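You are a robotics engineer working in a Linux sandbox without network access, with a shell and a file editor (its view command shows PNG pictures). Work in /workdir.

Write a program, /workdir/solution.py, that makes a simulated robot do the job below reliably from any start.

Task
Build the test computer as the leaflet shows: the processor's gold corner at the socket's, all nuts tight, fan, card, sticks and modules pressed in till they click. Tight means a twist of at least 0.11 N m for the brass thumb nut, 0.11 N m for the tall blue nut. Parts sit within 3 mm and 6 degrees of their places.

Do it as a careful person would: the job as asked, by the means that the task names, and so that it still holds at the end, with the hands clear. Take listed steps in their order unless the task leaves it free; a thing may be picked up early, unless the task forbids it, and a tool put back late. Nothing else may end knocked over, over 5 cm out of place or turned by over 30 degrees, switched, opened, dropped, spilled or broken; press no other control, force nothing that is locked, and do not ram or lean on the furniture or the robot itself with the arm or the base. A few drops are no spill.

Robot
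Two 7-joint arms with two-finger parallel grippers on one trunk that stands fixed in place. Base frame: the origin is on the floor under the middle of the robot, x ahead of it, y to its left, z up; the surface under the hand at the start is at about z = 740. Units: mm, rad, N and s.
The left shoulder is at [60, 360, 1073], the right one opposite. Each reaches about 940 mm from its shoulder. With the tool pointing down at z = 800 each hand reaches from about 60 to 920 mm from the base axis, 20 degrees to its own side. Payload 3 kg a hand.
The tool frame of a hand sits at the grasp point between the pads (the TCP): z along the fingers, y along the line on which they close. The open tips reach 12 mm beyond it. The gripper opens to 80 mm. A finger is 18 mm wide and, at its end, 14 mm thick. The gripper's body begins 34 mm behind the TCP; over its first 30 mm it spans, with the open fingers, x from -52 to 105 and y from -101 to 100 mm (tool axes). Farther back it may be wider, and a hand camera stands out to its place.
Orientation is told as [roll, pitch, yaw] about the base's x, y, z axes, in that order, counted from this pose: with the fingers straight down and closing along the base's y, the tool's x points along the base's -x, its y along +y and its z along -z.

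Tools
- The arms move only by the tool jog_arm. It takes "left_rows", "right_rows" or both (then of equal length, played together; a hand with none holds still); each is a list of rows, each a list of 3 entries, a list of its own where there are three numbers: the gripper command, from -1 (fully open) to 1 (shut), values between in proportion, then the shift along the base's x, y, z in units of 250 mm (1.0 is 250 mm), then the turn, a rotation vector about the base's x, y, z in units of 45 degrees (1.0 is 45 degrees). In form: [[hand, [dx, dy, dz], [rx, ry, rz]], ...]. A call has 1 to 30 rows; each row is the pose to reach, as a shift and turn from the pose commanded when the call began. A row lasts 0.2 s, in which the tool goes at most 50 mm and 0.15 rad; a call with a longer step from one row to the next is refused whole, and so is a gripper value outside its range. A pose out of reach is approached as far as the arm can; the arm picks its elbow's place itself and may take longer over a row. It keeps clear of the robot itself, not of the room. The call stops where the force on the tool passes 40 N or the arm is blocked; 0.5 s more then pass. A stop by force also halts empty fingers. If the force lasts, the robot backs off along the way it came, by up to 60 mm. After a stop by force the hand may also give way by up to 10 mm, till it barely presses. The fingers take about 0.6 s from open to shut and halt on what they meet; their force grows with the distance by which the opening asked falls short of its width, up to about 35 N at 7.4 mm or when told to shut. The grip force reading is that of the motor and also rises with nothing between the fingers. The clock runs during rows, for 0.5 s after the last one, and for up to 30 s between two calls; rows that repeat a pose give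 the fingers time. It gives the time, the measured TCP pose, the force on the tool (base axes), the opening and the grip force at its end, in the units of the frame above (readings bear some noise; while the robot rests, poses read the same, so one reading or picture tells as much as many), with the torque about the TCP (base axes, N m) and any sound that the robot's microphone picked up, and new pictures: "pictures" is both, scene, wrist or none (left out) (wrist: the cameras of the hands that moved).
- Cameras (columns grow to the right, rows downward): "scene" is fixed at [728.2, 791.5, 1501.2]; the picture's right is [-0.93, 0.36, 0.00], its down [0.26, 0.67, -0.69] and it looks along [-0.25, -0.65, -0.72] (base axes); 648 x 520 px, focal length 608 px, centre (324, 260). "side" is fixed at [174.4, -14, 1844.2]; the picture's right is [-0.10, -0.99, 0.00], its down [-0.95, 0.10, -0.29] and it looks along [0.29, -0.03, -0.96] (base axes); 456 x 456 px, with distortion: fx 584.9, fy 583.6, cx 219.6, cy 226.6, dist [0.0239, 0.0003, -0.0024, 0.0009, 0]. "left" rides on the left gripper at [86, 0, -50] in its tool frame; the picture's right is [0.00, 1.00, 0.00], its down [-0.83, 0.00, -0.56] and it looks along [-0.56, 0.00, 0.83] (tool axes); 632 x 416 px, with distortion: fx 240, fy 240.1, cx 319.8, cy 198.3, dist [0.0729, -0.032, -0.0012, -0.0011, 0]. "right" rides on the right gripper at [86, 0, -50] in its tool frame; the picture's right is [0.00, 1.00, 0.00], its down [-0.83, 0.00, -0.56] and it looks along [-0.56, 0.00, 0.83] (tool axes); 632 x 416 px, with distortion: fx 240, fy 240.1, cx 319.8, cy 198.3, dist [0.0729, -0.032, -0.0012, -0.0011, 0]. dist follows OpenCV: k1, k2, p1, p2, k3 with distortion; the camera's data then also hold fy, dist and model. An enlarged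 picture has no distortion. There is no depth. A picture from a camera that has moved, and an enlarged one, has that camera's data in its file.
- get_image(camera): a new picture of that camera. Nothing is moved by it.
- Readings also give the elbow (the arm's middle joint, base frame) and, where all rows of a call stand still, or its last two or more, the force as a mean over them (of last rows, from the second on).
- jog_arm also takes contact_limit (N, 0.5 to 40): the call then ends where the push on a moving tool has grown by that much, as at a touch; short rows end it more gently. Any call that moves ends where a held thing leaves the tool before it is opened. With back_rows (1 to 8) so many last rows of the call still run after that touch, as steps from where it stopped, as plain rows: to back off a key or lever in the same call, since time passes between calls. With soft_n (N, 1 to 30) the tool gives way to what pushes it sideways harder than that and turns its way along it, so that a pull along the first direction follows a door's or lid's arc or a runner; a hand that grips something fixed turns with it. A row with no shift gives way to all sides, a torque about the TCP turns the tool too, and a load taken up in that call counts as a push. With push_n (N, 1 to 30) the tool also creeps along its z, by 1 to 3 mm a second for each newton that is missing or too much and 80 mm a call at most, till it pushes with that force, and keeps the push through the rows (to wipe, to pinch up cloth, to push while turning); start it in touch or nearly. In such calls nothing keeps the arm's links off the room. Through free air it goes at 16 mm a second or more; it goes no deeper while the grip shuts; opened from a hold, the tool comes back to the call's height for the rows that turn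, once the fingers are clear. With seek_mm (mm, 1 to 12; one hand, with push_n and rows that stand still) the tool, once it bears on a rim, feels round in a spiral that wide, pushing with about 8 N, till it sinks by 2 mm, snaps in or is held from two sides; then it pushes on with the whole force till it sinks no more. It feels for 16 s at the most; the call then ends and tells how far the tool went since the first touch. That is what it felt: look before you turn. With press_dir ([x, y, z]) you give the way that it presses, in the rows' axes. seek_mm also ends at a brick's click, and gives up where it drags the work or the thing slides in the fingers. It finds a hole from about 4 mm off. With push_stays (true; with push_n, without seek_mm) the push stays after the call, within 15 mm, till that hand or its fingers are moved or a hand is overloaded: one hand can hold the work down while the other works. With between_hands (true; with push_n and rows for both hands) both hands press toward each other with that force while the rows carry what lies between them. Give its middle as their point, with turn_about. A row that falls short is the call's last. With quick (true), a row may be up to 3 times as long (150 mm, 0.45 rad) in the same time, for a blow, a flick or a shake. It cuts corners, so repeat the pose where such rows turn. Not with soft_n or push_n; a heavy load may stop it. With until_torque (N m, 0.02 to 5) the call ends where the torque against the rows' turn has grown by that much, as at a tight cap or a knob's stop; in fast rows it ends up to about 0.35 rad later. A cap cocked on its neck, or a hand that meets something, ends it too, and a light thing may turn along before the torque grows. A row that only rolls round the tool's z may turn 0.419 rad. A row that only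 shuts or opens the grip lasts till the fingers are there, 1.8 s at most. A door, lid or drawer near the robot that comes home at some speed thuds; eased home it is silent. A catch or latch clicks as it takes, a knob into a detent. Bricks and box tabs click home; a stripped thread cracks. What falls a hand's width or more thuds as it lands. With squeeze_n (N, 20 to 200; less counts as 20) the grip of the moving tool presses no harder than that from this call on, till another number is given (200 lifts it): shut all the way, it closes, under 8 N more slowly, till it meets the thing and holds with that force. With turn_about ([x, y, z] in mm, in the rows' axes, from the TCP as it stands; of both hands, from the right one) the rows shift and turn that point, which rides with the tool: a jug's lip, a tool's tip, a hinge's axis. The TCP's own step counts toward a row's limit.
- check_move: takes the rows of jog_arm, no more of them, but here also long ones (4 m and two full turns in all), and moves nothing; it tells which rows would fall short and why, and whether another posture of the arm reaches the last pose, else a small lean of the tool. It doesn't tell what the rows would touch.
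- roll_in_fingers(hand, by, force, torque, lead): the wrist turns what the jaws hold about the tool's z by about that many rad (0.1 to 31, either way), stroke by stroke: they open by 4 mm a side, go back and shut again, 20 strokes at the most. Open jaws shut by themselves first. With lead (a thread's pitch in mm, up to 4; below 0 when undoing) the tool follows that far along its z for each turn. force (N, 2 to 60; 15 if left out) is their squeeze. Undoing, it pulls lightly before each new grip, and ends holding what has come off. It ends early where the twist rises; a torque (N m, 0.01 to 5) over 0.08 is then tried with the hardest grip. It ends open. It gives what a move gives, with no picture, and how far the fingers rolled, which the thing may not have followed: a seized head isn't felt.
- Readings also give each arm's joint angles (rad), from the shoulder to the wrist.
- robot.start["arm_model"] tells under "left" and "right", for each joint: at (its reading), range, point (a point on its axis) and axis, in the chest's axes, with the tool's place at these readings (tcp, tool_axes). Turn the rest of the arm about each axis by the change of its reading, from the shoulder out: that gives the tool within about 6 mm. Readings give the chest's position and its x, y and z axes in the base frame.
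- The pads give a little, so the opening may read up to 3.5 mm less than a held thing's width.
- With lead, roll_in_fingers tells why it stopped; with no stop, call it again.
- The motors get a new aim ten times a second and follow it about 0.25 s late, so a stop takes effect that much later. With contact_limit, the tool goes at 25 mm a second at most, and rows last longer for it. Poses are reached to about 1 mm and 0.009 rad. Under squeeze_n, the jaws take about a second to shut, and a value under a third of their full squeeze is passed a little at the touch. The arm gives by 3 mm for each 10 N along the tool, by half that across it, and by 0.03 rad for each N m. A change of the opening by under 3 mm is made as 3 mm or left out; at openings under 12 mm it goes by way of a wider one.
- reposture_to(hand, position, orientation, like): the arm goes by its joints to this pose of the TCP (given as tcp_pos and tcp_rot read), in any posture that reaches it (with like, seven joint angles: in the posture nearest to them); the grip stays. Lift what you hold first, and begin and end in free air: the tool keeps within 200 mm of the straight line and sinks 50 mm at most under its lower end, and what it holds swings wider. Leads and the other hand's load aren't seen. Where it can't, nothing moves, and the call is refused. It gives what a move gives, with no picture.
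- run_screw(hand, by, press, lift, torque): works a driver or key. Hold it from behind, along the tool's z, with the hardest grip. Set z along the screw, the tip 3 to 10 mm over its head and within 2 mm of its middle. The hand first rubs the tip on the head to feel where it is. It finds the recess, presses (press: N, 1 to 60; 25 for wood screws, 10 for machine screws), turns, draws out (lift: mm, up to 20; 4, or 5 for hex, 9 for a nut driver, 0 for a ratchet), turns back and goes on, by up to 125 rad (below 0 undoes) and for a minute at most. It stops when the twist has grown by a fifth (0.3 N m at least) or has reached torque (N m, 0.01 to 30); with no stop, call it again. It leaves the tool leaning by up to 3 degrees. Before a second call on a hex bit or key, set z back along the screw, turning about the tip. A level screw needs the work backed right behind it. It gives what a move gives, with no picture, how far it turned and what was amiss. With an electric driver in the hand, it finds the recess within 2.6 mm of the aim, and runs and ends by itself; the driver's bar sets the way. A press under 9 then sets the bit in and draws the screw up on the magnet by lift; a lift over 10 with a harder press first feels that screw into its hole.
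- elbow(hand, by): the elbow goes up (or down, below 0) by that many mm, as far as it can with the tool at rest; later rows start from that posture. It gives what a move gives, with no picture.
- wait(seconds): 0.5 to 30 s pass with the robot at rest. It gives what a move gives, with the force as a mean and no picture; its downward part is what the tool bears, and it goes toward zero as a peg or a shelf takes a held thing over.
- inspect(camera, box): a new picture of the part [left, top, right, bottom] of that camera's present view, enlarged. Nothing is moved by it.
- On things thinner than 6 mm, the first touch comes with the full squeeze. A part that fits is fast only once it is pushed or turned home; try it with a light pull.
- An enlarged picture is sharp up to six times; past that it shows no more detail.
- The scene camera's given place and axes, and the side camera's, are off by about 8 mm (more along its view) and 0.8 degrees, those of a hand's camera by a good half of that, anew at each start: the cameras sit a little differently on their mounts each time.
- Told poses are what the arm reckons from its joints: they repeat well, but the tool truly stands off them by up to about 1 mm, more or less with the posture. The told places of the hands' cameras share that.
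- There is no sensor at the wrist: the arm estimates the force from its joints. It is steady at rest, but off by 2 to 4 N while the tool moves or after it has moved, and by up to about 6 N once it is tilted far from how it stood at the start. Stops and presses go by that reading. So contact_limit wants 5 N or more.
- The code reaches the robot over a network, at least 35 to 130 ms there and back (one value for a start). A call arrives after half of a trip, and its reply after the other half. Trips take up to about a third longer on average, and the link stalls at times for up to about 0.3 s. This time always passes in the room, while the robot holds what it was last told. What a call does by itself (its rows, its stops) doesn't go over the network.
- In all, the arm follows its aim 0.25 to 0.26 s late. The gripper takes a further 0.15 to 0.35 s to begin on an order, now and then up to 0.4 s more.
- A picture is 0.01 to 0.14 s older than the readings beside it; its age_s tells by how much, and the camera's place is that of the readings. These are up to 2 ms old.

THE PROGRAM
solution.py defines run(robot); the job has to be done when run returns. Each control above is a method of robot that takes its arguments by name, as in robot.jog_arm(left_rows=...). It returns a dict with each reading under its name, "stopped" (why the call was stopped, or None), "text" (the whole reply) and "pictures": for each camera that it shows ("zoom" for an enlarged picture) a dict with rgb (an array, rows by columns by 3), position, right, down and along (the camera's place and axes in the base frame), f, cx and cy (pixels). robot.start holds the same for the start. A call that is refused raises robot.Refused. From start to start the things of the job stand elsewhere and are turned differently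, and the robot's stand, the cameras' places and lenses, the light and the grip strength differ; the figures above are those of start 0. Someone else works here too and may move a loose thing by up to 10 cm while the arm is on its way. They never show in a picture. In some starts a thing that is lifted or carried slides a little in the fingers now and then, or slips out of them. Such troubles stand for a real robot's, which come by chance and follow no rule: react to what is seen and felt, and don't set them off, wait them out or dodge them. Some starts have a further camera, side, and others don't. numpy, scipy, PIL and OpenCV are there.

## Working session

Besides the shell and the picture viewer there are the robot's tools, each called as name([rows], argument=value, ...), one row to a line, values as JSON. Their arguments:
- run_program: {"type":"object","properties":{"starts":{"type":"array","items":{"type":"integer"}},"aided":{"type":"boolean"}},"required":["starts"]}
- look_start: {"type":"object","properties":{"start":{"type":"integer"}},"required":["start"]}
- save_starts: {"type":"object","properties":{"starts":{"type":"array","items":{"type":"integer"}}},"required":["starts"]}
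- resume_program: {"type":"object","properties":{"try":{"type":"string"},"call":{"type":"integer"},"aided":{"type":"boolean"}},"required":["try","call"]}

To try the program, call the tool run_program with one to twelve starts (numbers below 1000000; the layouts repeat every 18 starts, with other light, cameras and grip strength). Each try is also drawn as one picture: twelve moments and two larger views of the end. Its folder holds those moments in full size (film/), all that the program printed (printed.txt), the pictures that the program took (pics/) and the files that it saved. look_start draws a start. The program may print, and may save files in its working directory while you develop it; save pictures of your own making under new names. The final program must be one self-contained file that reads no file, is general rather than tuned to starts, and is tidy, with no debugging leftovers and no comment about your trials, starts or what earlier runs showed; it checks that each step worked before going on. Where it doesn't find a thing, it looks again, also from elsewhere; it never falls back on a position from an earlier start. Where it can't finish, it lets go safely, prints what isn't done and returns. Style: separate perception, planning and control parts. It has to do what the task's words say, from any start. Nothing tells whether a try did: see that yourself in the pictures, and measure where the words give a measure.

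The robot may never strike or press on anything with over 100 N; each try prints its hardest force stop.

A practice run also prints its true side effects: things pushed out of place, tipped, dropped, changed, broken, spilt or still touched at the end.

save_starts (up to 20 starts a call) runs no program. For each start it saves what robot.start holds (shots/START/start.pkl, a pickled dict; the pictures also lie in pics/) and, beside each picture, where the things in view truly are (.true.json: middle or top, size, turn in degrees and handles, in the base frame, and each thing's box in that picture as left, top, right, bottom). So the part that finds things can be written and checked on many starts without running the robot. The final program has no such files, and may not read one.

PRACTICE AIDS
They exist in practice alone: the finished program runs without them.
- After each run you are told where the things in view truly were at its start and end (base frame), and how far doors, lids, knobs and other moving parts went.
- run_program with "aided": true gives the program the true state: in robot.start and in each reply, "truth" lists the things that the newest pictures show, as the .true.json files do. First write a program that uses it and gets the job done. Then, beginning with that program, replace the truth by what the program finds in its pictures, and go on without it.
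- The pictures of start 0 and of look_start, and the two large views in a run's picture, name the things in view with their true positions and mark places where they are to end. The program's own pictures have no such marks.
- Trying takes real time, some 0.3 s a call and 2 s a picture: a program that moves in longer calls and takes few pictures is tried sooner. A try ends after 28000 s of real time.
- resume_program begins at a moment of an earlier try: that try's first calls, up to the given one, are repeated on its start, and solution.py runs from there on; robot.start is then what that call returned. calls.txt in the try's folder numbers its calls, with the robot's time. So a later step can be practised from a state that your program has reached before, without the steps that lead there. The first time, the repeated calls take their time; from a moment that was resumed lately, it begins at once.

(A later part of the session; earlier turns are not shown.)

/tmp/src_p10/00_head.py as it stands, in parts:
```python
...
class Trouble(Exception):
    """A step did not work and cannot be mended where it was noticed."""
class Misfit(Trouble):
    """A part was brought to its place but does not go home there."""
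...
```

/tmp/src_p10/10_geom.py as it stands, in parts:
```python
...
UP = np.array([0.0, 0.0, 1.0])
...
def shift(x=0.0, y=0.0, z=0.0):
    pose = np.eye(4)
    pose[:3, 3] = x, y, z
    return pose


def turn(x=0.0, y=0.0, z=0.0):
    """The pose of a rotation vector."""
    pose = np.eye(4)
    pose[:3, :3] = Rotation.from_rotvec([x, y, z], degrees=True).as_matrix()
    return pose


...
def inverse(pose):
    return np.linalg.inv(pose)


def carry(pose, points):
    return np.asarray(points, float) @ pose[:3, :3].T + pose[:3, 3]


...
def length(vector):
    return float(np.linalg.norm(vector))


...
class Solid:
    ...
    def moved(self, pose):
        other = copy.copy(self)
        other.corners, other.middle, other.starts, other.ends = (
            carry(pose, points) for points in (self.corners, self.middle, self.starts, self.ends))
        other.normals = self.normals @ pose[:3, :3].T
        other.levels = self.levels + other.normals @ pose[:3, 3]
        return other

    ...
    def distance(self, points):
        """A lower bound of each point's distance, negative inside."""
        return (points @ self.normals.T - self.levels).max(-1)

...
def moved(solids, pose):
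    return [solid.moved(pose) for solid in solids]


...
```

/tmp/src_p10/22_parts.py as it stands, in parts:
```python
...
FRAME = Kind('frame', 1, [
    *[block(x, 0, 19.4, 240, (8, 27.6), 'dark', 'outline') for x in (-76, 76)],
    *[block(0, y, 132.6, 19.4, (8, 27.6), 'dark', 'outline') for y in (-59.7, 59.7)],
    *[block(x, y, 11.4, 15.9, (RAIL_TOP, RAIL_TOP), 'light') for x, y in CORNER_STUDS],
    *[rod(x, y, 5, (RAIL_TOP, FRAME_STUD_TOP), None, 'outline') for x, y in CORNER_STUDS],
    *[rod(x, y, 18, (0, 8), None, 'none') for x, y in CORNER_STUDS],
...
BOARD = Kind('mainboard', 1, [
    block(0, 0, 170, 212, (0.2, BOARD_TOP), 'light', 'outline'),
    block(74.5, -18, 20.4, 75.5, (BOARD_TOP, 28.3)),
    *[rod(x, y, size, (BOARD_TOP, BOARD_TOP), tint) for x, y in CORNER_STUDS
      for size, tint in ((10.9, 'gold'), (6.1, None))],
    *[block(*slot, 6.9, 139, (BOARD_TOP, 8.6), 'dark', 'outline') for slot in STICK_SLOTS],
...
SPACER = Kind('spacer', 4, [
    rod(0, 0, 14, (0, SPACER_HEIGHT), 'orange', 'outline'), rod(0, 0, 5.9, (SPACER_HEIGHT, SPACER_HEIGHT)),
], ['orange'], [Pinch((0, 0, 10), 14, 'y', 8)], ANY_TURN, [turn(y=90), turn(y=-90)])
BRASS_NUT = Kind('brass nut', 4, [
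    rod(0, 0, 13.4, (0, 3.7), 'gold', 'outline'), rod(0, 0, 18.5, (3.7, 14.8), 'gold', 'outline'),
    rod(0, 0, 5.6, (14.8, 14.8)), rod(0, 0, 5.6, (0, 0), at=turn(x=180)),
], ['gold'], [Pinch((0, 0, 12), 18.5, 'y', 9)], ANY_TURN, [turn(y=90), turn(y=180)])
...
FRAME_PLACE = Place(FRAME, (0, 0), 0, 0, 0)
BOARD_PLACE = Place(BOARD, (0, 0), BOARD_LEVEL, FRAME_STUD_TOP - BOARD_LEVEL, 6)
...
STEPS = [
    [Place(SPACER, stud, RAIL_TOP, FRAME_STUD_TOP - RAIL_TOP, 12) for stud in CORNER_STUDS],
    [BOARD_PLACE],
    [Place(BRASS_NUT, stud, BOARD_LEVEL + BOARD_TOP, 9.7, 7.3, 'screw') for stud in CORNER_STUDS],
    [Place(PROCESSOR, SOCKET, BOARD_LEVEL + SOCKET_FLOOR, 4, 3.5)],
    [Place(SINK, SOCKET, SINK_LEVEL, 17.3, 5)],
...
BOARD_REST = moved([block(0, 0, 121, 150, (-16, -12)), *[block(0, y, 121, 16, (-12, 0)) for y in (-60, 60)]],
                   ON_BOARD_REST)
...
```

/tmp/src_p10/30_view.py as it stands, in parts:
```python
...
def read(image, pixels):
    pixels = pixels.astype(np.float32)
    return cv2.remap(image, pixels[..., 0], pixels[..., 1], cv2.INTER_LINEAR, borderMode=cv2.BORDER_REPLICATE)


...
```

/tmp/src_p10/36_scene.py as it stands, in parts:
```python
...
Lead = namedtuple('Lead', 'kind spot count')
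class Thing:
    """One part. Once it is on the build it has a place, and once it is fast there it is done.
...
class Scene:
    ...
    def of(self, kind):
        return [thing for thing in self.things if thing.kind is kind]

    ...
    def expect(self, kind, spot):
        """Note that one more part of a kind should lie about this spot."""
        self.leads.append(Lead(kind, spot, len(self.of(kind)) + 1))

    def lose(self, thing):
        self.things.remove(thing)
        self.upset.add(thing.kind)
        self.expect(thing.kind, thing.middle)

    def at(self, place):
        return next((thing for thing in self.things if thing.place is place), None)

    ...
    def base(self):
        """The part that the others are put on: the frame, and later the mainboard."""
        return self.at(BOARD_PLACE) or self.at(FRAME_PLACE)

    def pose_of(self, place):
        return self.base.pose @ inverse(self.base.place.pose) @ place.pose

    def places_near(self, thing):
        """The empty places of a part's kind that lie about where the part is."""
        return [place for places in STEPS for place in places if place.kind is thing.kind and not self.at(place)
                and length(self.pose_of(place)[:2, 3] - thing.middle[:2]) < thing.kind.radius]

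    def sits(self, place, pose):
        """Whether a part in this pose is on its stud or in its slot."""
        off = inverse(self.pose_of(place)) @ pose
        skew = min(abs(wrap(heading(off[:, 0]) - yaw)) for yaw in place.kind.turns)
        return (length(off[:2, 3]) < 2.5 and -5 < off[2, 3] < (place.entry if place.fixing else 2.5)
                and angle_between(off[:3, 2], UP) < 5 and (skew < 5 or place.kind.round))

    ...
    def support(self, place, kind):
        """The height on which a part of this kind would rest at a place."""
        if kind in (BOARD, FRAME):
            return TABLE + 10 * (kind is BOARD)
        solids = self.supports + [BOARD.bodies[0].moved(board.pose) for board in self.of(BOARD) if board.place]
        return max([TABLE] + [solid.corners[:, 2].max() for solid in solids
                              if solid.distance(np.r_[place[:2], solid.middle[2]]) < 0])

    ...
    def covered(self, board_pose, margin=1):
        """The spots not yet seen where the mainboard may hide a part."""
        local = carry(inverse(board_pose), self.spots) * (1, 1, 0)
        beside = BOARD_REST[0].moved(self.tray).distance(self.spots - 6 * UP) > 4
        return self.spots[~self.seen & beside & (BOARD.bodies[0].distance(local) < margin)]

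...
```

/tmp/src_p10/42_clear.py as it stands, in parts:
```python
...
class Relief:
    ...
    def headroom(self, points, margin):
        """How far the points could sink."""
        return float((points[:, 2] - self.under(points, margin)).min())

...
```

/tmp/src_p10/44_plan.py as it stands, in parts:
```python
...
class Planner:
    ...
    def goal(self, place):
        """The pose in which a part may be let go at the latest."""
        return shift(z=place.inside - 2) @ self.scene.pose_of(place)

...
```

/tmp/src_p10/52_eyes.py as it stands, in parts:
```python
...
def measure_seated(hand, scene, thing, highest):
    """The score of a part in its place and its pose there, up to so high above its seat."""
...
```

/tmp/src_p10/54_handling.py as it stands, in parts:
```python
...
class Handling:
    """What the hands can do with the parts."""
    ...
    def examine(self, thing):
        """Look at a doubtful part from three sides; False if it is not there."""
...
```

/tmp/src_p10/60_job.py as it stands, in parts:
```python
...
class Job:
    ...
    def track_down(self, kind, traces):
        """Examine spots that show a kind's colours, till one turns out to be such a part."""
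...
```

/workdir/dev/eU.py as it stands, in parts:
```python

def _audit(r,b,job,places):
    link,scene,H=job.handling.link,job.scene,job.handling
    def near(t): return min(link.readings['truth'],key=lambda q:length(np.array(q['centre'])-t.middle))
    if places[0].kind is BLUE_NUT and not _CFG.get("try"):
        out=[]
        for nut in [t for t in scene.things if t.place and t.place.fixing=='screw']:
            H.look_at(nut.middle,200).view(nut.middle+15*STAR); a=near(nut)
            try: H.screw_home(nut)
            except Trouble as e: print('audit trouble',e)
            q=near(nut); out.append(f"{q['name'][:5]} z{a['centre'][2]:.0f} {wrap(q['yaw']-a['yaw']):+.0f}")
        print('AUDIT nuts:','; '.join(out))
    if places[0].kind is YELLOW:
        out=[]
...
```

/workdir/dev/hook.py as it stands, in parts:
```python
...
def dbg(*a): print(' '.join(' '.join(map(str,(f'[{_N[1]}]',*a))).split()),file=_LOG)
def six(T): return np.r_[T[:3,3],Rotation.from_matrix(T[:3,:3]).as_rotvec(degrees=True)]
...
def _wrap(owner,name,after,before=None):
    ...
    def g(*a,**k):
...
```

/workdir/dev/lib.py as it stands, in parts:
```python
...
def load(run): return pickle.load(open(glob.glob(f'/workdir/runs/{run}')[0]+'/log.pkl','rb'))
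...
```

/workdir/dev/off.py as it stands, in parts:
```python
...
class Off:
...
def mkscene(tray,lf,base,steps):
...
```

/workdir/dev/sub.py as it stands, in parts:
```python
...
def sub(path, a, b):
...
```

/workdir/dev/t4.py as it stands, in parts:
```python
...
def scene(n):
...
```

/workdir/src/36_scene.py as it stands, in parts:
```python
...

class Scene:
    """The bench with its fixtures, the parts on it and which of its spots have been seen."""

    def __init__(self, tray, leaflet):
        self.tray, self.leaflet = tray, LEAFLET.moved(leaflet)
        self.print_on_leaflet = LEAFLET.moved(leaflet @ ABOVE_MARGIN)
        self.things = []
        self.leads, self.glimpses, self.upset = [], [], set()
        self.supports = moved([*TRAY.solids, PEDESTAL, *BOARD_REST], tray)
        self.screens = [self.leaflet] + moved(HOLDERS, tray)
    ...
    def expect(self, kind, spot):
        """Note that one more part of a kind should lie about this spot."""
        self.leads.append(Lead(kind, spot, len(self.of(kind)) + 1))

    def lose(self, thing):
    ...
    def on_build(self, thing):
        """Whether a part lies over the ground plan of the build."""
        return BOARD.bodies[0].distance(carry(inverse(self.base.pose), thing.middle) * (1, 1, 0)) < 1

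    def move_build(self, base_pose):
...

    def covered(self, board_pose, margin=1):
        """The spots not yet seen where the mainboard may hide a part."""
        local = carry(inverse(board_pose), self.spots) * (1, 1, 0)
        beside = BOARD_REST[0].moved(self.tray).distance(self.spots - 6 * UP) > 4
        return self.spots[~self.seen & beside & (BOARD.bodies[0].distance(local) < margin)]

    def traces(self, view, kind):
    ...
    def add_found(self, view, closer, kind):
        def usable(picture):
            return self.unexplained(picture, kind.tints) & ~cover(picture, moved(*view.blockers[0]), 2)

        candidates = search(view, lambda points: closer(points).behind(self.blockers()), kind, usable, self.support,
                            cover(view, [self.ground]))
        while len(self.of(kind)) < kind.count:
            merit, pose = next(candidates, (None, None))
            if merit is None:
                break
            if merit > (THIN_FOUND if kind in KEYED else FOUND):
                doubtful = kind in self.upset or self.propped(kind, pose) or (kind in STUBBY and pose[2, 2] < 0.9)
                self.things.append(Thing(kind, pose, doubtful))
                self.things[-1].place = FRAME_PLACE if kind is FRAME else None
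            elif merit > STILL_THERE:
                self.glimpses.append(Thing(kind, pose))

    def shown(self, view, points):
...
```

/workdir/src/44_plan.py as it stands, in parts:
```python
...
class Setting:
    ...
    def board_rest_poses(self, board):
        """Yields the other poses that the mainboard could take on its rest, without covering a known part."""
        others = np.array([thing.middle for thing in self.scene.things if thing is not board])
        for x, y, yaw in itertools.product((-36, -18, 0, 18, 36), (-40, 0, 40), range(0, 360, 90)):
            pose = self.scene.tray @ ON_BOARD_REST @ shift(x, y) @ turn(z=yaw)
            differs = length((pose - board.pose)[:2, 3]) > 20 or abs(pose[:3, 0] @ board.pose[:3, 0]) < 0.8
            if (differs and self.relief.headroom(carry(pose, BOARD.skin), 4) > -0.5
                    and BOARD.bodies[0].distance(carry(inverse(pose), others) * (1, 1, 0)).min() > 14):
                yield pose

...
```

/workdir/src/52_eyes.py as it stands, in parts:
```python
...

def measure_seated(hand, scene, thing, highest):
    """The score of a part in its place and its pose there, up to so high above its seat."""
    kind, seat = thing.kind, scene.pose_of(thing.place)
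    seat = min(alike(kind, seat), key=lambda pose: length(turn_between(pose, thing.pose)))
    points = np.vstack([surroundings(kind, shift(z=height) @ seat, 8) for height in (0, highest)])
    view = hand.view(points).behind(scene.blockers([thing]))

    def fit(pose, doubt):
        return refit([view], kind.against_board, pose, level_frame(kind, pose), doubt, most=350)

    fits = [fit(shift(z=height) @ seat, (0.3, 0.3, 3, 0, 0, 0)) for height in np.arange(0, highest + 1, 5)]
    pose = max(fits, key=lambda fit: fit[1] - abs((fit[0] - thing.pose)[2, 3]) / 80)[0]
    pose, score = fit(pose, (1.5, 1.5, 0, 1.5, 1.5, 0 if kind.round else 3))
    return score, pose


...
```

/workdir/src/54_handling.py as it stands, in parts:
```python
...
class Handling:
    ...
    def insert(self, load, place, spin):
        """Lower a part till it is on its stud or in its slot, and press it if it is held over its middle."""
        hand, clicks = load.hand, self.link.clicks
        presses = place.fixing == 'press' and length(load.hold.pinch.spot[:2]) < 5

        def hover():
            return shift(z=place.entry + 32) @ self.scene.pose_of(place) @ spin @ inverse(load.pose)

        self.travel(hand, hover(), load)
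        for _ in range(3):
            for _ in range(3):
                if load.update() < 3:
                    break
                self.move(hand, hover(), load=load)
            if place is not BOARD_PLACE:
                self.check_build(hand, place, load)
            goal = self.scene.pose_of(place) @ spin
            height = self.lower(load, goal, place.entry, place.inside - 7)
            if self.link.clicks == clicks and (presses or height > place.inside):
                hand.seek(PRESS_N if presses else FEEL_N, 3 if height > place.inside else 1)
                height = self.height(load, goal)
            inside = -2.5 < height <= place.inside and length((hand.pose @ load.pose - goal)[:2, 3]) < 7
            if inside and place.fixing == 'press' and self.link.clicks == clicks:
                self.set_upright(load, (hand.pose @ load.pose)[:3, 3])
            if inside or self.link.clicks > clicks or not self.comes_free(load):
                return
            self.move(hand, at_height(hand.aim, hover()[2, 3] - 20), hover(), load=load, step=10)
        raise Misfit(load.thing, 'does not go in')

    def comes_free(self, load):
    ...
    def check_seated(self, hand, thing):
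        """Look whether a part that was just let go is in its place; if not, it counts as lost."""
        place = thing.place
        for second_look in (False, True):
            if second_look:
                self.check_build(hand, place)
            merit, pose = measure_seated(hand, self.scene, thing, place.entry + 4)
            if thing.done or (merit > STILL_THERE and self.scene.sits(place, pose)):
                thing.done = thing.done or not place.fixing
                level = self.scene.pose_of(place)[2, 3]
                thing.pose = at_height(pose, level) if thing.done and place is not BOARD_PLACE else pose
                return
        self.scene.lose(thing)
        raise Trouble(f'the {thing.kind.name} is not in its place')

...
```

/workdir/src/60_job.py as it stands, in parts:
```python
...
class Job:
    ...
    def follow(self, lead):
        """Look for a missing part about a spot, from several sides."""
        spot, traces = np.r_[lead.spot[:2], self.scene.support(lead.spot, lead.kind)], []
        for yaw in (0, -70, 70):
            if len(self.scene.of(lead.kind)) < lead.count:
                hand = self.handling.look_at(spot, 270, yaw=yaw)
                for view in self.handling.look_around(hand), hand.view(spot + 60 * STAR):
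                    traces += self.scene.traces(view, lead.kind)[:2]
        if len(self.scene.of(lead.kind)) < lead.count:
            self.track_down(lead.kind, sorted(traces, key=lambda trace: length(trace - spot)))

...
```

```bash
cd /workdir; cp -r src /tmp/src_p11; cat dev/sub.py; cat > /tmp/e1.py <<'E'
exec(open('/workdir/dev/sub.py').read())
sub('52','''def measure_seated(hand, scene, thing, highest):
    """The score of a part in its place and its pose there, up to so high above its seat."""
    kind, seat = thing.kind, scene.pose_of(thing.place)
''','''def measure_seated(hand, scene, thing, play):
    """The score of a part in its place and its pose there, at any height and about so far to the side."""
    kind, seat, highest = thing.kind, scene.pose_of(thing.place), thing.place.entry + 4
''')
sub('52','(0.3, 0.3, 3, 0, 0, 0)) for height','(play, play, 3, 0, 0, 0)) for height')
sub('54','measure_seated(hand, self.scene, thing, place.entry + 4)','measure_seated(hand, self.scene, thing, 2.0 if second_look else 0.3)')
E
python3 /tmp/e1.py; grep -n "measure_seated\|places_near\|\.sits(" src/*.py dev/hook.py dev/eU.py dev/eV.py
cat > dev/t44.py <<'E'
exec(open('/workdir/dev/off.py').read())
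o=Off('053_start288'); tray,lf,base=pickle.load(open('/tmp/s288.pkl','rb'))
class H:
    def __init__(s,ns,side,w=28): s.ns=list(ns); s.side=side; s.w=w
    def view(s,points=None,load=None): return o.view(s.ns.pop(0),s.side,s.w)
rng=np.random.default_rng(0)
for k in range(14):
  sc=mkscene(tray,lf,base,2); sc.base.pose=shift(625.02+rng.normal(0,.4),29.07+rng.normal(0,.4),783.21)@turn(-.15,-.07,-.17)
  place=min(STEPS[2],key=lambda p:length(sc.pose_of(p)[:2,3]-(701,-66)))
  th=Thing(BRASS_NUT,shift(z=2.5)@sc.pose_of(place)); th.place=place; sc.things.append(th)
  for play in (.3,2):
    m,p=measure_seated(H([253],'right'),sc,th,play); print(play,round(m,2),six(inverse(sc.pose_of(place))@p)[:3],sc.sits(place,p),end='   ')
  print()
E
python3 dev/t44.py
```

```text
import os; os.chdir('/workdir/src')
def sub(path, a, b):
    import glob; path=glob.glob(path+'*')[0]
    s=open(path).read(); assert s.count(a)==1,(path,a,s.count(a)); open(path,'w').write(s.replace(a,b))
src/36_scene.py:79:    def places_near(self, thing):
src/52_eyes.py:44:             for place in scene.places_near(thing)]
src/52_eyes.py:91:def measure_seated(hand, scene, thing, play):
src/54_handling.py:91:        places = self.scene.places_near(load.thing)
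src/54_handling.py:321:            merit, pose = measure_seated(hand, self.scene, thing, 2.0 if second_look else 0.3)
src/54_handling.py:322:            if thing.done or (merit > STILL_THERE and self.scene.sits(place, pose)):
src/60_job.py:92:            thing.place = next((place for place in places if self.scene.sits(place, thing.pose)), None)
dev/hook.py:62:_wrap(_g,'measure_seated',lambda r,b,h,sc,t,*a:dbg('seated',f'v{_N[0]}',t.kind.name,round(r[0],2),six(inverse(min(alike(t.kind,sc.pose_of(t.place)),key=lambda p:length(turn_between(p,r[1]))))@r[1]).round(1)))
0.3 0.52 [-1.07  0.96  4.73] True   2 0.51 [-0.47  1.36  3.88] True   
0.3 0.41 [0.68 2.33 1.85] True   2 0.53 [-1.37  0.92  4.71] True   
0.3 0.52 [-1.    0.94  4.72] True   2 0.52 [-0.73  0.9   4.48] True   
0.3 0.5 [-1.    1.05  3.82] True   2 0.52 [-1.21  1.32  3.85] True   
0.3 0.42 [0.82 2.48 2.57] False   2 0.53 [-0.68  1.68  4.48] True   
0.3 0.52 [-0.98  0.98  4.86] True   2 0.52 [-0.55  0.98  4.47] True   
0.3 0.52 [-0.68  0.69  5.43] True   2 0.52 [0.11 1.1  4.49] True   
0.3 0.52 [-1.07  0.97  5.29] True   2 0.53 [-0.46  1.46  4.47] True   
0.3 0.53 [-0.97  0.93  4.92] True   2 0.52 [-0.84  1.03  4.76] True   
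0.3 0.52 [-0.88  0.72  4.26] True   2 0.51 [-0.81  0.78  4.16] True   
0.3 0.5 [-0.43  0.85  3.9 ] True   2 0.53 [-0.87  0.6   4.46] True   
0.3 0.52 [-0.48  0.97  4.35] True   2 0.53 [-0.64  0.96  4.47] True   
0.3 0.41 [0.91 2.65 1.52] False   2 0.5 [-0.76  1.75  3.53] True   
0.3 0.52 [-1.3   1.01  5.35] True   2 0.51 [-0.4   1.57  4.19] True   
```

View /workdir/v/a.png

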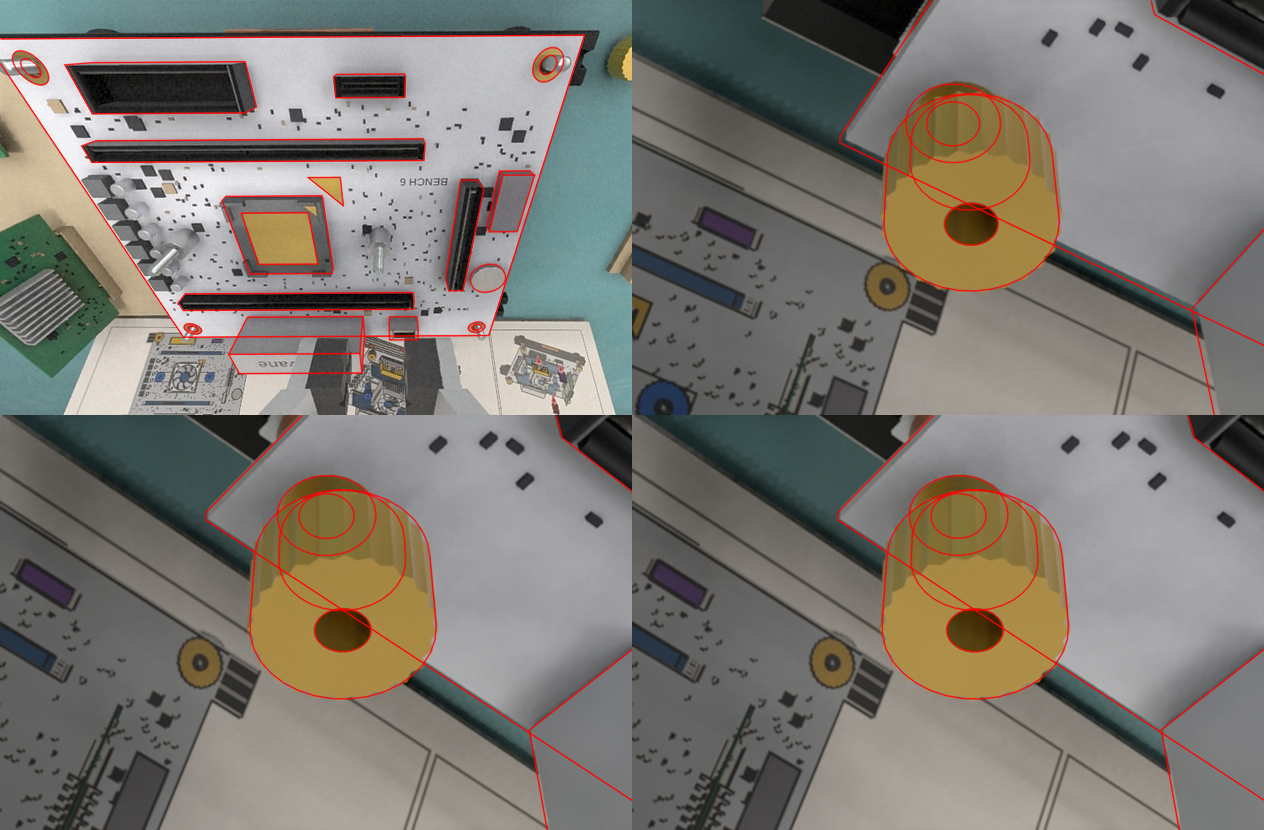

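```bash
cd /workdir; cat > /tmp/e2.py <<'E'
exec(open('/workdir/dev/sub.py').read())
sub('36','''        """Note that one more part of a kind should lie about this spot."""
        self.leads.append(Lead(kind, spot, len(self.of(kind)) + 1))
''','''        """Note that one more part of a kind should lie about this spot, if any is missing."""
        self.leads.append(Lead(kind, spot, min(kind.count, len(self.of(kind)) + 1)))
''')
sub('36','''    def places_near(self, thing):
        """The empty places of a part's kind that lie about where the part is."""
        return [place for places in STEPS for place in places if place.kind is thing.kind and not self.at(place)
                and length(self.pose_of(place)[:2, 3] - thing.middle[:2]) < thing.kind.radius]
''','''    def places_near(self, kind, spot):
        """The empty places of a kind that lie about a spot."""
        return [place for places in STEPS for place in places if place.kind is kind and not self.at(place)
                and length(self.pose_of(place)[:2, 3] - spot[:2]) < kind.radius]
''')
sub('52','scene.places_near(thing)]','scene.places_near(kind, thing.middle)]')
sub('54','self.scene.places_near(load.thing)','self.scene.places_near(load.thing.kind, load.thing.middle)')
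sub('36','''    def covered(self, board_pose, margin=1):
        """The spots not yet seen where the mainboard may hide a part."""
        local = carry(inverse(board_pose), self.spots) * (1, 1, 0)
        beside = BOARD_REST[0].moved(self.tray).distance(self.spots - 6 * UP) > 4
        return self.spots[~self.seen & beside & (BOARD.bodies[0].distance(local) < margin)]
''','''    def covered(self, board_pose, margin=1):
        """The spots not yet seen where the mainboard may hide a part."""
        beside = BOARD_REST[0].moved(self.tray).distance(self.spots - 6 * UP) > 4
        return self.spots[~self.seen & beside & (off_board(board_pose, self.spots) < margin)]
''')
sub('36','''        return BOARD.bodies[0].distance(carry(inverse(self.base.pose), thing.middle) * (1, 1, 0)) < 1
''','''        return off_board(self.base.pose, thing.middle) < 1
''')
sub('36','''class Scene:
''','''def off_board(board_pose, points):
    """How far points lie outside the mainboard's ground plan."""
    return BOARD.bodies[0].distance(carry(inverse(board_pose), points) * (1, 1, 0))


class Scene:
''')
sub('44','''            if (differs and self.relief.headroom(carry(pose, BOARD.skin), 4) > -0.5
                    and BOARD.bodies[0].distance(carry(inverse(pose), others) * (1, 1, 0)).min() > 14):
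''','''            if (differs and self.relief.headroom(carry(pose, BOARD.skin), 4) > -0.5
                    and off_board(pose, others).min() > 14):
''')
sub('36','''                self.things[-1].place = FRAME_PLACE if kind is FRAME else None
''','''                self.things[-1].place = FRAME_PLACE if kind is FRAME else None
                if kind is BOARD:
                    self.seen &= off_board(pose, self.spots) > 0
''')
sub('54','''        raise Misfit(load.thing, 'does not go in')
''','''        self.scene.expect(place.kind, goal[:3, 3])
        raise Misfit(load.thing, 'does not go in')
''')
sub('60','''        """Look for a missing part about a spot, from several sides."""
        spot, traces = np.r_[lead.spot[:2], self.scene.support(lead.spot, lead.kind)], []
        for yaw in (0, -70, 70):
            if len(self.scene.of(lead.kind)) < lead.count:
''','''        """Look for a missing part about a spot: in the empty places there, and from several sides."""
        def missing():
            return len(self.scene.of(lead.kind)) < lead.count

        spot, traces = np.r_[lead.spot[:2], self.scene.support(lead.spot, lead.kind)], []
        for place in self.scene.places_near(lead.kind, spot):
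            if missing() and place is not BOARD_PLACE:
                self.look_into(place)
        for yaw in (0, -70, 70):
            if missing():
''')
sub('60','''        if len(self.scene.of(lead.kind)) < lead.count:
            self.track_down(lead.kind, sorted(traces, key=lambda trace: length(trace - spot)))
''','''        if missing():
            self.track_down(lead.kind, sorted(traces, key=lambda trace: length(trace - spot)))

    def look_into(self, place):
        """Examine a place that counts as empty: a part may sit there after all, or be stuck askew."""
        thing = Thing(place.kind, self.scene.pose_of(place))
        middle = thing.middle
        if self.handling.examine(thing) and length((thing.middle - middle)[:2]) < 8:
            self.scene.things.append(thing)
            thing.place = place if self.scene.sits(place, thing.pose) else None
''')
E
python3 /tmp/e2.py; grep -n "askew" src/*.py
```

```text
src/34_find.py:202:def identify_askew(views, kind, spot, usable):
src/36_scene.py:12:    A doubtful part may lean on something; looked at from several sides, it may turn out to be askew.
src/36_scene.py:17:        self.kind, self.pose, self.doubtful, self.askew = kind, pose, doubtful, False
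src/36_scene.py:26:        return self.askew or self.pose[2, 2] < 0.9
src/44_plan.py:253:        """A transfer that takes a part out of a cramped or askew pose by any hold, to a free spot."""
src/52_eyes.py:30:    """Settle from several views whether a doubtful part lies flat or askew; False if it is not there at all."""
src/52_eyes.py:39:    fits = [identify_askew(views, kind, thing.middle, usable), judge(views, kind, thing.pose, (3,) * 6)]
src/52_eyes.py:42:        fits.append(identify_askew(views, kind, centre, usable))
src/52_eyes.py:54:    thing.askew = thing.pose[2, 2] < 0 if kind in KEYED and abs(thing.pose[2, 2]) > 0.9 else tilted
src/54_handling.py:126:        if not thing.askew and not find_again(hand, self.scene, thing):
src/54_handling.py:309:        """Set a part upright that is stuck askew in its place, and press it if it has to click."""
src/60_job.py:159:        """Examine a place that counts as empty: a part may sit there after all, or be stuck askew."""
```

```bash
cd /workdir; cat dev/build.sh; cat dev/hook.py | cut -c1-260; cat dev/cfg.json; cat dev/pl.sh
```

```text
#!/bin/bash
# build.sh [extra files]: solution.py = src + extras
cd /workdir; cat src/*.py "$@" | sed -e :a -e '/^\n*$/{$d;N;ba' -e '}' > solution.py; python3 -m py_compile solution.py


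# ---- development hooks (not part of the final program) ----
import pickle as _pk, os as _os, time as _time, sys as _sys, json as _json
np.set_printoptions(precision=2,suppress=True,linewidth=200)
cv2.setNumThreads(1)
_LOG=open('log.txt','a',buffering=1); _N=[0,0]; _os.makedirs('views',exist_ok=True); _T0=_time.time()
def dbg(*a): print(' '.join(' '.join(map(str,(f'[{_N[1]}]',*a))).split()),file=_LOG)
def six(T): return np.r_[T[:3,3],Rotation.from_matrix(T[:3,:3]).as_rotvec(degrees=True)]
def tl(T): return f'({T[0,3]:.0f},{T[1,3]:.0f},{T[2,3]:.0f} y{heading(T[:3,1])-90:.0f} p{np.degrees(np.arcsin(np.clip(T[2,0],-1,1))):.0f})'
_call=Link.call; _S=['left']; _G={}
def _logged(self,control,**kw):
    try: r=_call(self,control,**kw)
    except Trouble as e: dbg('REFUSED',e); raise
    _N[1]+=1; _G['link']=self
    if control not in('inspect','wait'):
        side=kw.get('hand') or ('left' if 'left_rows' in kw else 'right' if 'right_rows' in kw else _S[0]); _S[0]=side
        o={k:v for k,v in kw.items() if not k.endswith('rows') and k not in('pictures','hand','press_dir')}
        rows=kw.get(side+'_rows')
        extra=[l for l in r['text'].split('\n') if l.strip() and 'joints allow' not in l and not l.startswith(('time_s','left_','right_','chest','truth'))]
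        if side+'_tcp_pos' in r:
            x=' | '.join(extra)
            for u,w in(('the force on the tool changed by as much as was asked','TOUCH'),("; the commanded pose now lies on the row's line, as far along as the tool got",''),('; the commanded pose is now the measured one',''),(' (left hand)',''),(' (right hand
            f=lambda v,n=1:' '.join(f'{t:.{n}f}' for t in v)
            print(f'[{_N[1]}]',side[0],'' if rows else control,f'{len(rows)}r g{40*(1-rows[-1][0]):.0f}' if rows else '',' '.join(f'{k[:7]}={v}' for k,v in o.items()),'>',f(r[side+'_tcp_pos']),'|',f(np.degrees(r[side+'_tcp_rot'])),'| F',f(r[side+'_ft_force'],0
    return r
Link.call=_logged
_snap=Hand.snap
def _kept(self,points=None):
    p=_snap(self,points); _N[0]+=1
    f=_sys._getframe(2); tag=f.f_code.co_name
    if tag.startswith('<') or tag=='view': tag=f.f_back.f_code.co_name
    d={k:p[k] for k in('f','cx','cy','position','right','down','along')}
    sc=_G.get('scene')
    d.update(png=cv2.imencode('.jpg',p['rgb'],[1,97,cv2.IMWRITE_JPEG_SAMPLING_FACTOR,cv2.IMWRITE_JPEG_SAMPLING_FACTOR_444])[1],cam=self.side,pose=self.pose,mount=self.mount,balance=self.balance,w=self.width,tag=tag,call=_N[1],truth=self.link.readings.get('trut
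    _pk.dump(d,open(f'views/{_N[0]:03d}.pkl','wb'))
    return p
Hand.snap=_kept
_PL=[FRAME_PLACE]+[p for ps in STEPS for p in ps]
def _state(sc): return dict(tray=sc.tray,leaflet=_G['leaflet'],seen=np.packbits(sc.seen),flags=[(t.doubtful,t.askew) for t in sc.things],upset=[k.name for k in sc.upset],things=[(t.kind.name,t.pose,_PL.index(t.place) if t.place else None,t.done) for t in sc.th
def _restore(d):
    sc=Scene(d['tray'],d.get('leaflet',d['tray']@BEHIND_FRAME)); sc.seen=np.unpackbits(d['seen'])[:len(sc.seen)]>0
    for n,pose,pl,done in d['things']:
        t=Thing(next(k for k in KINDS if k.name==n),pose); t.place=None if pl is None else _PL[pl]; t.done=done; sc.things.append(t)
    for t,f in zip(sc.things,d.get('flags',[])): t.doubtful,t.askew=f
    sc.upset={k for k in KINDS if k.name in d.get('upset',[])}
    return sc
def _wrap(owner,name,after,before=None):
    get=(lambda:owner[name]) if isinstance(owner,dict) else (lambda:getattr(owner,name)); f=get()
    def g(*a,**k):
        b=before(*a,**k) if before else None
        r=f(*a,**k); after(r,b,*a,**k); return r
    owner.__setitem__(name,g) if isinstance(owner,dict) else setattr(owner,name,g)
_g=globals(); _nop=lambda *a,**k:None
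_wrap(Scene,'__init__',lambda r,b,s,tray,lf:(_G.update(scene=s,leaflet=lf),dbg('tray',six(tray),'leaflet',six(inverse(tray@BEHIND_FRAME)@lf))))
_wrap(Hand,'calibrate',lambda r,b,h:dbg('calib',h.side,round(r,2),six(inverse(CAMERA_MOUNT)@h.mount),h.balance))
_wrap(_g,'identify',lambda r,b,v,kind,*a:dbg('id',f'v{_N[0]}',kind.name,round(r[0],2),r[1][:3,3].round(1),'yaw',round(heading(r[1][:3,1])-90),'tilt',round(angle_between(r[1][:3,2],UP))))
_wrap(_g,'judge',lambda r,b,*a:_G.update(merit=r[0]))
_wrap(_g,'fit_shape',lambda r,b,*a,**k:_G.update(score=r[1]))
_wrap(_g,'find_again',lambda r,b,h,sc,t:dbg('again',f'v{_N[0]}',t.kind.name,r,round(_G['merit'],2),'d',(t.pose-b)[:3,3].round(1),turn_between(b,t.pose).round(1)),lambda h,sc,t:t.pose)
_wrap(_g,'measure_build',lambda r,b,h,sc,*a:dbg('build',f'v{_N[0]}',r,round(_G['score'],2),six(sc.base.pose),'d',(sc.base.pose-b)[:2,3]),lambda h,sc,*a:sc.base.pose)
_wrap(_g,'measure_seated',lambda r,b,h,sc,t,*a:dbg('seated',f'v{_N[0]}',t.kind.name,round(r[0],2),six(inverse(min(alike(t.kind,sc.pose_of(t.place)),key=lambda p:length(turn_between(p,r[1]))))@r[1]).round(1)))
_wrap(Sighting,'__init__',lambda r,b,s,h,k,g,*a:dbg('sight',f'v{_N[0]}',k.name,round(s.score,2),six(s.pose@inverse(g)).round(1)))
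_wrap(Load,'update',lambda r,b,s,*a:r>0.01 and dbg('slid',round(r,1)))
_wrap(Handling,'height',lambda r,b,s,load,goal:dbg('height',load.thing.kind.name,round(r,1),'xy',((load.hand.pose@load.pose)-goal)[:2,3].round(1)))
_wrap(_g,'identify_askew',lambda r,b,v,kind,*a:dbg('askew',f'v{_N[0]}',kind.name,round(r[0],2),six(r[1]).round(1)))
_wrap(_g,'resolve',lambda r,b,v,sc,t:dbg('resolve',t.kind.name,r,'ASKEW' if t.askew else 'flat',t.middle.round(1),'tilt',round(angle_between(t.pose[:3,2],UP)),'true',[(q['centre'],q['tilt']) for q in _G['link'].readings.get('truth') or [] if length(q['centre']
_wrap(Turning,'stands',lambda r,b,*a:dbg('proof',r))
_wrap(_g,'find_build',lambda r,b,h,sc:dbg('find_build',r,six(sc.base.pose)))
_wrap(Setting,'sweep',lambda r,b,*a:dbg('sweep',round(r.cost,1),r.side,r.hold and r.hold.tool[2,3],r.first and round(r.first),r.last and round(r.last)))
def _tr(s,t): dbg('TRANSFER DRAG ASIDE',t.thing.kind.name,t.pick.side,round(t.cost,1),tl(t.pick.tool),'->',tl(t.put.tool)) if t.hold is None else dbg('TRANSFER',t.thing.kind.name,t.pick.side,round(t.cost,1),tl(t.pick.tool),'->',tl(t.put.tool),'PLACE' if t.plac
_wrap(Handling,'carry_out',_nop,_tr)
def _adv(job,places):
    dbg('==',places[0].kind.name,len(places),f"sim {job.handling.link.readings['time_s']:.0f} real {_time.time()-_T0:.0f} cpu {_time.process_time():.0f}")
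    _pk.dump(dict(scene=_state(job.scene),hands={s:(h.mount,h.balance,h.opening,h.aim) for s,h in job.hands.items()},busy=job.planner.busy_side,leads=[(l.kind.name,l.spot,l.count) for l in job.scene.leads],
      start={k:v for k,v in job.handling.link.robot.start.items() if k in('arm_model','chest position')},lens={s:h.lens for s,h in job.hands.items()} if not _os.path.exists('states') else None),
      open((_os.makedirs('states',exist_ok=True) or 'states')+f'/{_N[1]:04d}.pkl','wb'))
_wrap(Job,'advance',_nop,_adv)
_wrap(Job,'recover',_nop,lambda j,t:dbg('TROUBLE',t))
_CFG=_json.load(open('/workdir/dev/cfg.json')); _run=run
def run(robot):
    if not _CFG.get('try'):
        if _CFG.get('stop'): STEPS[_CFG['stop']-1:]=[]
        _run(robot)
        if 'scene' in _G: _pk.dump(_state(_G['scene']),open('end.pkl','wb'))
        dbg('END',f"sim {_G['link'].readings['time_s']:.0f} real {_time.time()-_T0:.0f} cpu {_time.process_time():.0f}"); return
    import glob
    folder=glob.glob(f"/workdir/runs/{_CFG['try']}")[0]; files=sorted(glob.glob(folder+'/states/*.pkl'))
    first=_pk.load(open(files[0],'rb')); d=_pk.load(open(f"{folder}/states/{_CFG['call']:04d}.pkl",'rb'))
    robot.start={**first['start'],**robot.start,'pictures':first['lens']}
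    link=Link(robot); hands={s:Hand(link,s) for s in('left','right')}
    for s,h in hands.items(): h.mount,h.balance,h.opening,h.aim=d['hands'][s]
    job=Job(link,hands,_restore(d['scene'])); job.planner.busy_side=d['busy']; job.scene.leads=[Lead(next(k for k in KINDS if k.name==n),p,c) for n,p,c in d.get('leads',[])]
    if _CFG.get('stop'): STEPS[_CFG['stop']-1:]=[]
    try:
        for places in STEPS: job.take_step(places)
    except Trouble as e: print('Stopped',e)
    job.finish()
{}
#!/bin/bash
sed -e 's/ T [-0-9. ]* w / w /' -e 's/ E [-0-9]* [0-9]* / /' -e 's/stops so far[^|]*//' /workdir/runs/$1/log.txt | grep -E "TROUBLE|height|seek|contact=6|slid|push_n|snap" | cut -c1-200
```

```bash
cd /workdir; cat > dev/eW.py <<'E'

_cs=Handling.check_seated; _lost={}
def _faulty(self,hand,thing):
    k=thing.kind
    if not thing.done and k is not BOARD and _sys._getframe(1).f_code.co_name=='seat':
        _lost[k]=_lost.get(k,0)+1
        if _lost[k]==1:
            dbg('INJECT lose',k.name); self.scene.lose(thing); raise Trouble(f'injected loss of the {k.name}')
        if _lost[k]==2 and k in (BRASS_NUT,SPACER):
            dbg('INJECT forget',k.name); self.scene.things.remove(thing); raise Trouble(f'injected forgetting of the {k.name}')
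    _cs(self,hand,thing)
Handling.check_seated=_faulty
_wrap(Job,'look_into',lambda r,b,j,p:dbg('LOOKED INTO',p.kind.name,bool(j.scene.at(p)),len(j.scene.of(p.kind))))
E
echo '{}' > dev/cfg.json; dev/build.sh; python3 dev/lint.py; dev/build.sh dev/hook.py dev/eW.py
```

```text
UNUSED def run 3033
UNUSED arg edges_from eye
SIGNATURE .update 2063
```

run_program(starts=[285,288])

```text
start 285: the program ran to its end; ended at 783 s after 536 calls; force stops 0; side effects: none; picture: runs/055_start285/film.png
truly, at the start (base frame, mm): small mainboard middle [536.0, 302.0, 768.0], turned -101.0 degrees; orange board spacer middle [552.0, 213.0, 747.0], turned -83.0 degrees; orange board spacer middle [752.0, 157.0, 747.0], turned 110.0 degrees; orange board spacer middle [705.0, 130.0, 747.0], turned 149.0 degrees; small processor middle [623.0, -210.0, 757.0], turned -90.0 degrees; heat sink middle [510.0, -349.0, 755.0], turned 92.0 degrees; brass thumb nut middle [558.0, -40.0, 747.0], turned 71.0 degrees; brass thumb nut middle [631.0, 136.0, 747.0], turned 21.0 degrees; brass thumb nut middle [492.0, 57.0, 747.0], turned 66.0 degrees; brass thumb nut middle [510.0, 1.0, 747.0], turned 180.0 degrees; tall blue nut middle [555.0, 29.0, 755.0], turned -61.0 degrees; tall blue nut middle [498.0, -76.0, 749.0], turned -1.0 degrees; white sink fan middle [604.0, -310.0, 752.0], turned 51.0 degrees; blue memory stick middle [767.0, -335.0, 762.0], turned -90.0 degrees; blue memory stick middle [725.0, -335.0, 762.0], turned -90.0 degrees; green network card middle [725.0, -202.0, 776.0], turned -90.0 degrees
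truly, at the end (base frame, mm): small mainboard middle [536.0, 302.0, 768.0], turned -101.0 degrees; orange board spacer middle [752.0, -116.0, 775.0], turned 99.0 degrees; orange board spacer middle [751.0, 76.0, 775.0], turned -151.0 degrees; small processor middle [623.0, -210.0, 757.0], turned -90.0 degrees; heat sink middle [510.0, -349.0, 755.0], turned 92.0 degrees; brass thumb nut middle [558.0, -40.0, 747.0], turned 71.0 degrees; brass thumb nut middle [631.0, 136.0, 747.0], turned 21.0 degrees; brass thumb nut middle [492.0, 57.0, 747.0], turned 66.0 degrees; brass thumb nut middle [510.0, 1.0, 747.0], turned 180.0 degrees; tall blue nut middle [555.0, 29.0, 755.0], turned -61.0 degrees; tall blue nut middle [498.0, -76.0, 749.0], turned -1.0 degrees; white sink fan middle [604.0, -310.0, 752.0], turned 51.0 degrees; blue memory stick middle [767.0, -335.0, 762.0], turned -90.0 degrees; blue memory stick middle [725.0, -335.0, 762.0], turned -90.0 degrees; green network card middle [725.0, -202.0, 776.0], turned -90.0 degrees; yellow power module middle [673.0, -434.0, 750.0], turned 127.0 degrees
Trouble: injected loss of the spacer.
Trouble: the spacer does not go in.
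Trouble: injected forgetting of the spacer.
Trouble: no spacer is to be seen.
Trouble: no spacer is to be seen.
Trouble: no spacer is to be seen.
Trouble: no spacer is to be seen.
Trouble: no spacer is to be seen.
Trouble: no spacer is to be seen.
Trouble: no spacer is to be seen.
Trouble: no spacer is to be seen.
Trouble: no spacer is to be seen.
Stopped: the spacer does not get to its place.
Not done: spacer, spacer, mainboard, brass nut, brass nut, brass nut, brass nut, processor, heat sink, blue nut, blue nut, fan, memory stick, memory stick, network card, red module, purple module, yellow module

start 288: the program ran to its end; ended at 3785 s after 1533 calls; force stops 1, the hardest at 40 N; side effects: none; picture: runs/055_start288/film.png
truly, at the start (base frame, mm): small mainboard middle [594.0, 414.0, 769.0], turned 40.0 degrees; orange board spacer middle [519.0, 255.0, 747.0], turned 14.0 degrees; orange board spacer middle [687.0, 189.0, 747.0], turned -91.0 degrees; orange board spacer middle [483.0, 198.0, 747.0], turned 45.0 degrees; small processor middle [573.0, -160.0, 757.0], turned -90.0 degrees; heat sink middle [474.0, -277.0, 755.0], turned -102.0 degrees; brass thumb nut middle [549.0, 182.0, 747.0], turned 173.0 degrees; brass thumb nut middle [439.0, 43.0, 747.0], turned -76.0 degrees; brass thumb nut middle [458.0, 104.0, 747.0], turned 125.0 degrees; brass thumb nut middle [499.0, 10.0, 747.0], turned 23.0 degrees; tall blue nut middle [430.0, -81.0, 749.0], turned -16.0 degrees; tall blue nut middle [448.0, -34.0, 749.0], turned -148.0 degrees; white sink fan middle [564.0, -283.0, 752.0], turned 117.0 degrees; blue memory stick middle [717.0, -285.0, 762.0], turned -90.0 degrees; blue memory stick middle [675.0, -285.0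, 762.0], turned -90.0 degrees; green network card middle [675.0, -152.0, 776.0], turned -90.0 degrees
truly, at the end (base frame, mm): small mainboard middle [625.0, 29.0, 797.0], turned -90.0 degrees; orange board spacer middle [700.0, 125.0, 775.0], turned 55.0 degrees; orange board spacer middle [548.0, 125.0, 775.0], turned -148.0 degrees; orange board spacer middle [700.0, -67.0, 775.0], turned -66.0 degrees; orange board spacer middle [549.0, -67.0, 775.0], turned -8.0 degrees; small processor middle [625.0, 11.0, 790.0], turned -90.0 degrees; heat sink middle [626.0, 10.0, 808.0], turned -90.0 degrees; brass thumb nut middle [700.0, 125.0, 791.0], turned 153.0 degrees; brass thumb nut middle [700.0, -67.0, 791.0], turned -161.0 degrees; brass thumb nut middle [548.0, -67.0, 791.0], turned 76.0 degrees; brass thumb nut middle [548.0, 125.0, 791.0], turned -103.0 degrees; tall blue nut middle [430.0, -81.0, 749.0], turned -16.0 degrees; tall blue nut middle [448.0, -34.0, 749.0], turned -148.0 degrees; white sink fan middle [564.0, -283.0, 752.0], turned 117.0 degrees; blue memory stick middle [717.0, -285.0, 762.0], turned -90.0 degrees; blue memory stick middle [675.0, -285.0, 762.0], turned -90.0 degrees
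Trouble: injected loss of the spacer.
Trouble: injected forgetting of the spacer.
Trouble: the spacer does not go in.
Trouble: injected loss of the brass nut.
Trouble: injected forgetting of the brass nut.
Trouble: the left hand did not arrive: out of reach.
Trouble: the left hand did not arrive: out of reach.
Trouble: the left hand did not arrive: out of reach.
Trouble: the left hand did not arrive: out of reach.
Trouble: the left hand did not arrive: out of reach.
Trouble: the left hand did not arrive: out of reach.
Trouble: the brass nut does not go in.
Trouble: injected loss of the processor.
Trouble: injected loss of the heat sink.
Trouble: no heat sink can be brought to its place.
Trouble: no heat sink can be brought to its place.
Trouble: no heat sink can be brought to its place.
Trouble: no heat sink can be brought to its place.
Trouble: no heat sink can be brought to its place.
Trouble: no heat sink is to be seen.
Trouble: no heat sink is to be seen.
Trouble: no heat sink can be brought to its place.
Trouble: no heat sink can be brought to its place.
Trouble: no heat sink can be brought to its place.
Trouble: no heat sink can be brought to its place.
Stopped: the heat sink does not get to its place.
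Not done: heat sink, blue nut, blue nut, fan, memory stick, memory stick, network card, red module, purple module, yellow module
```

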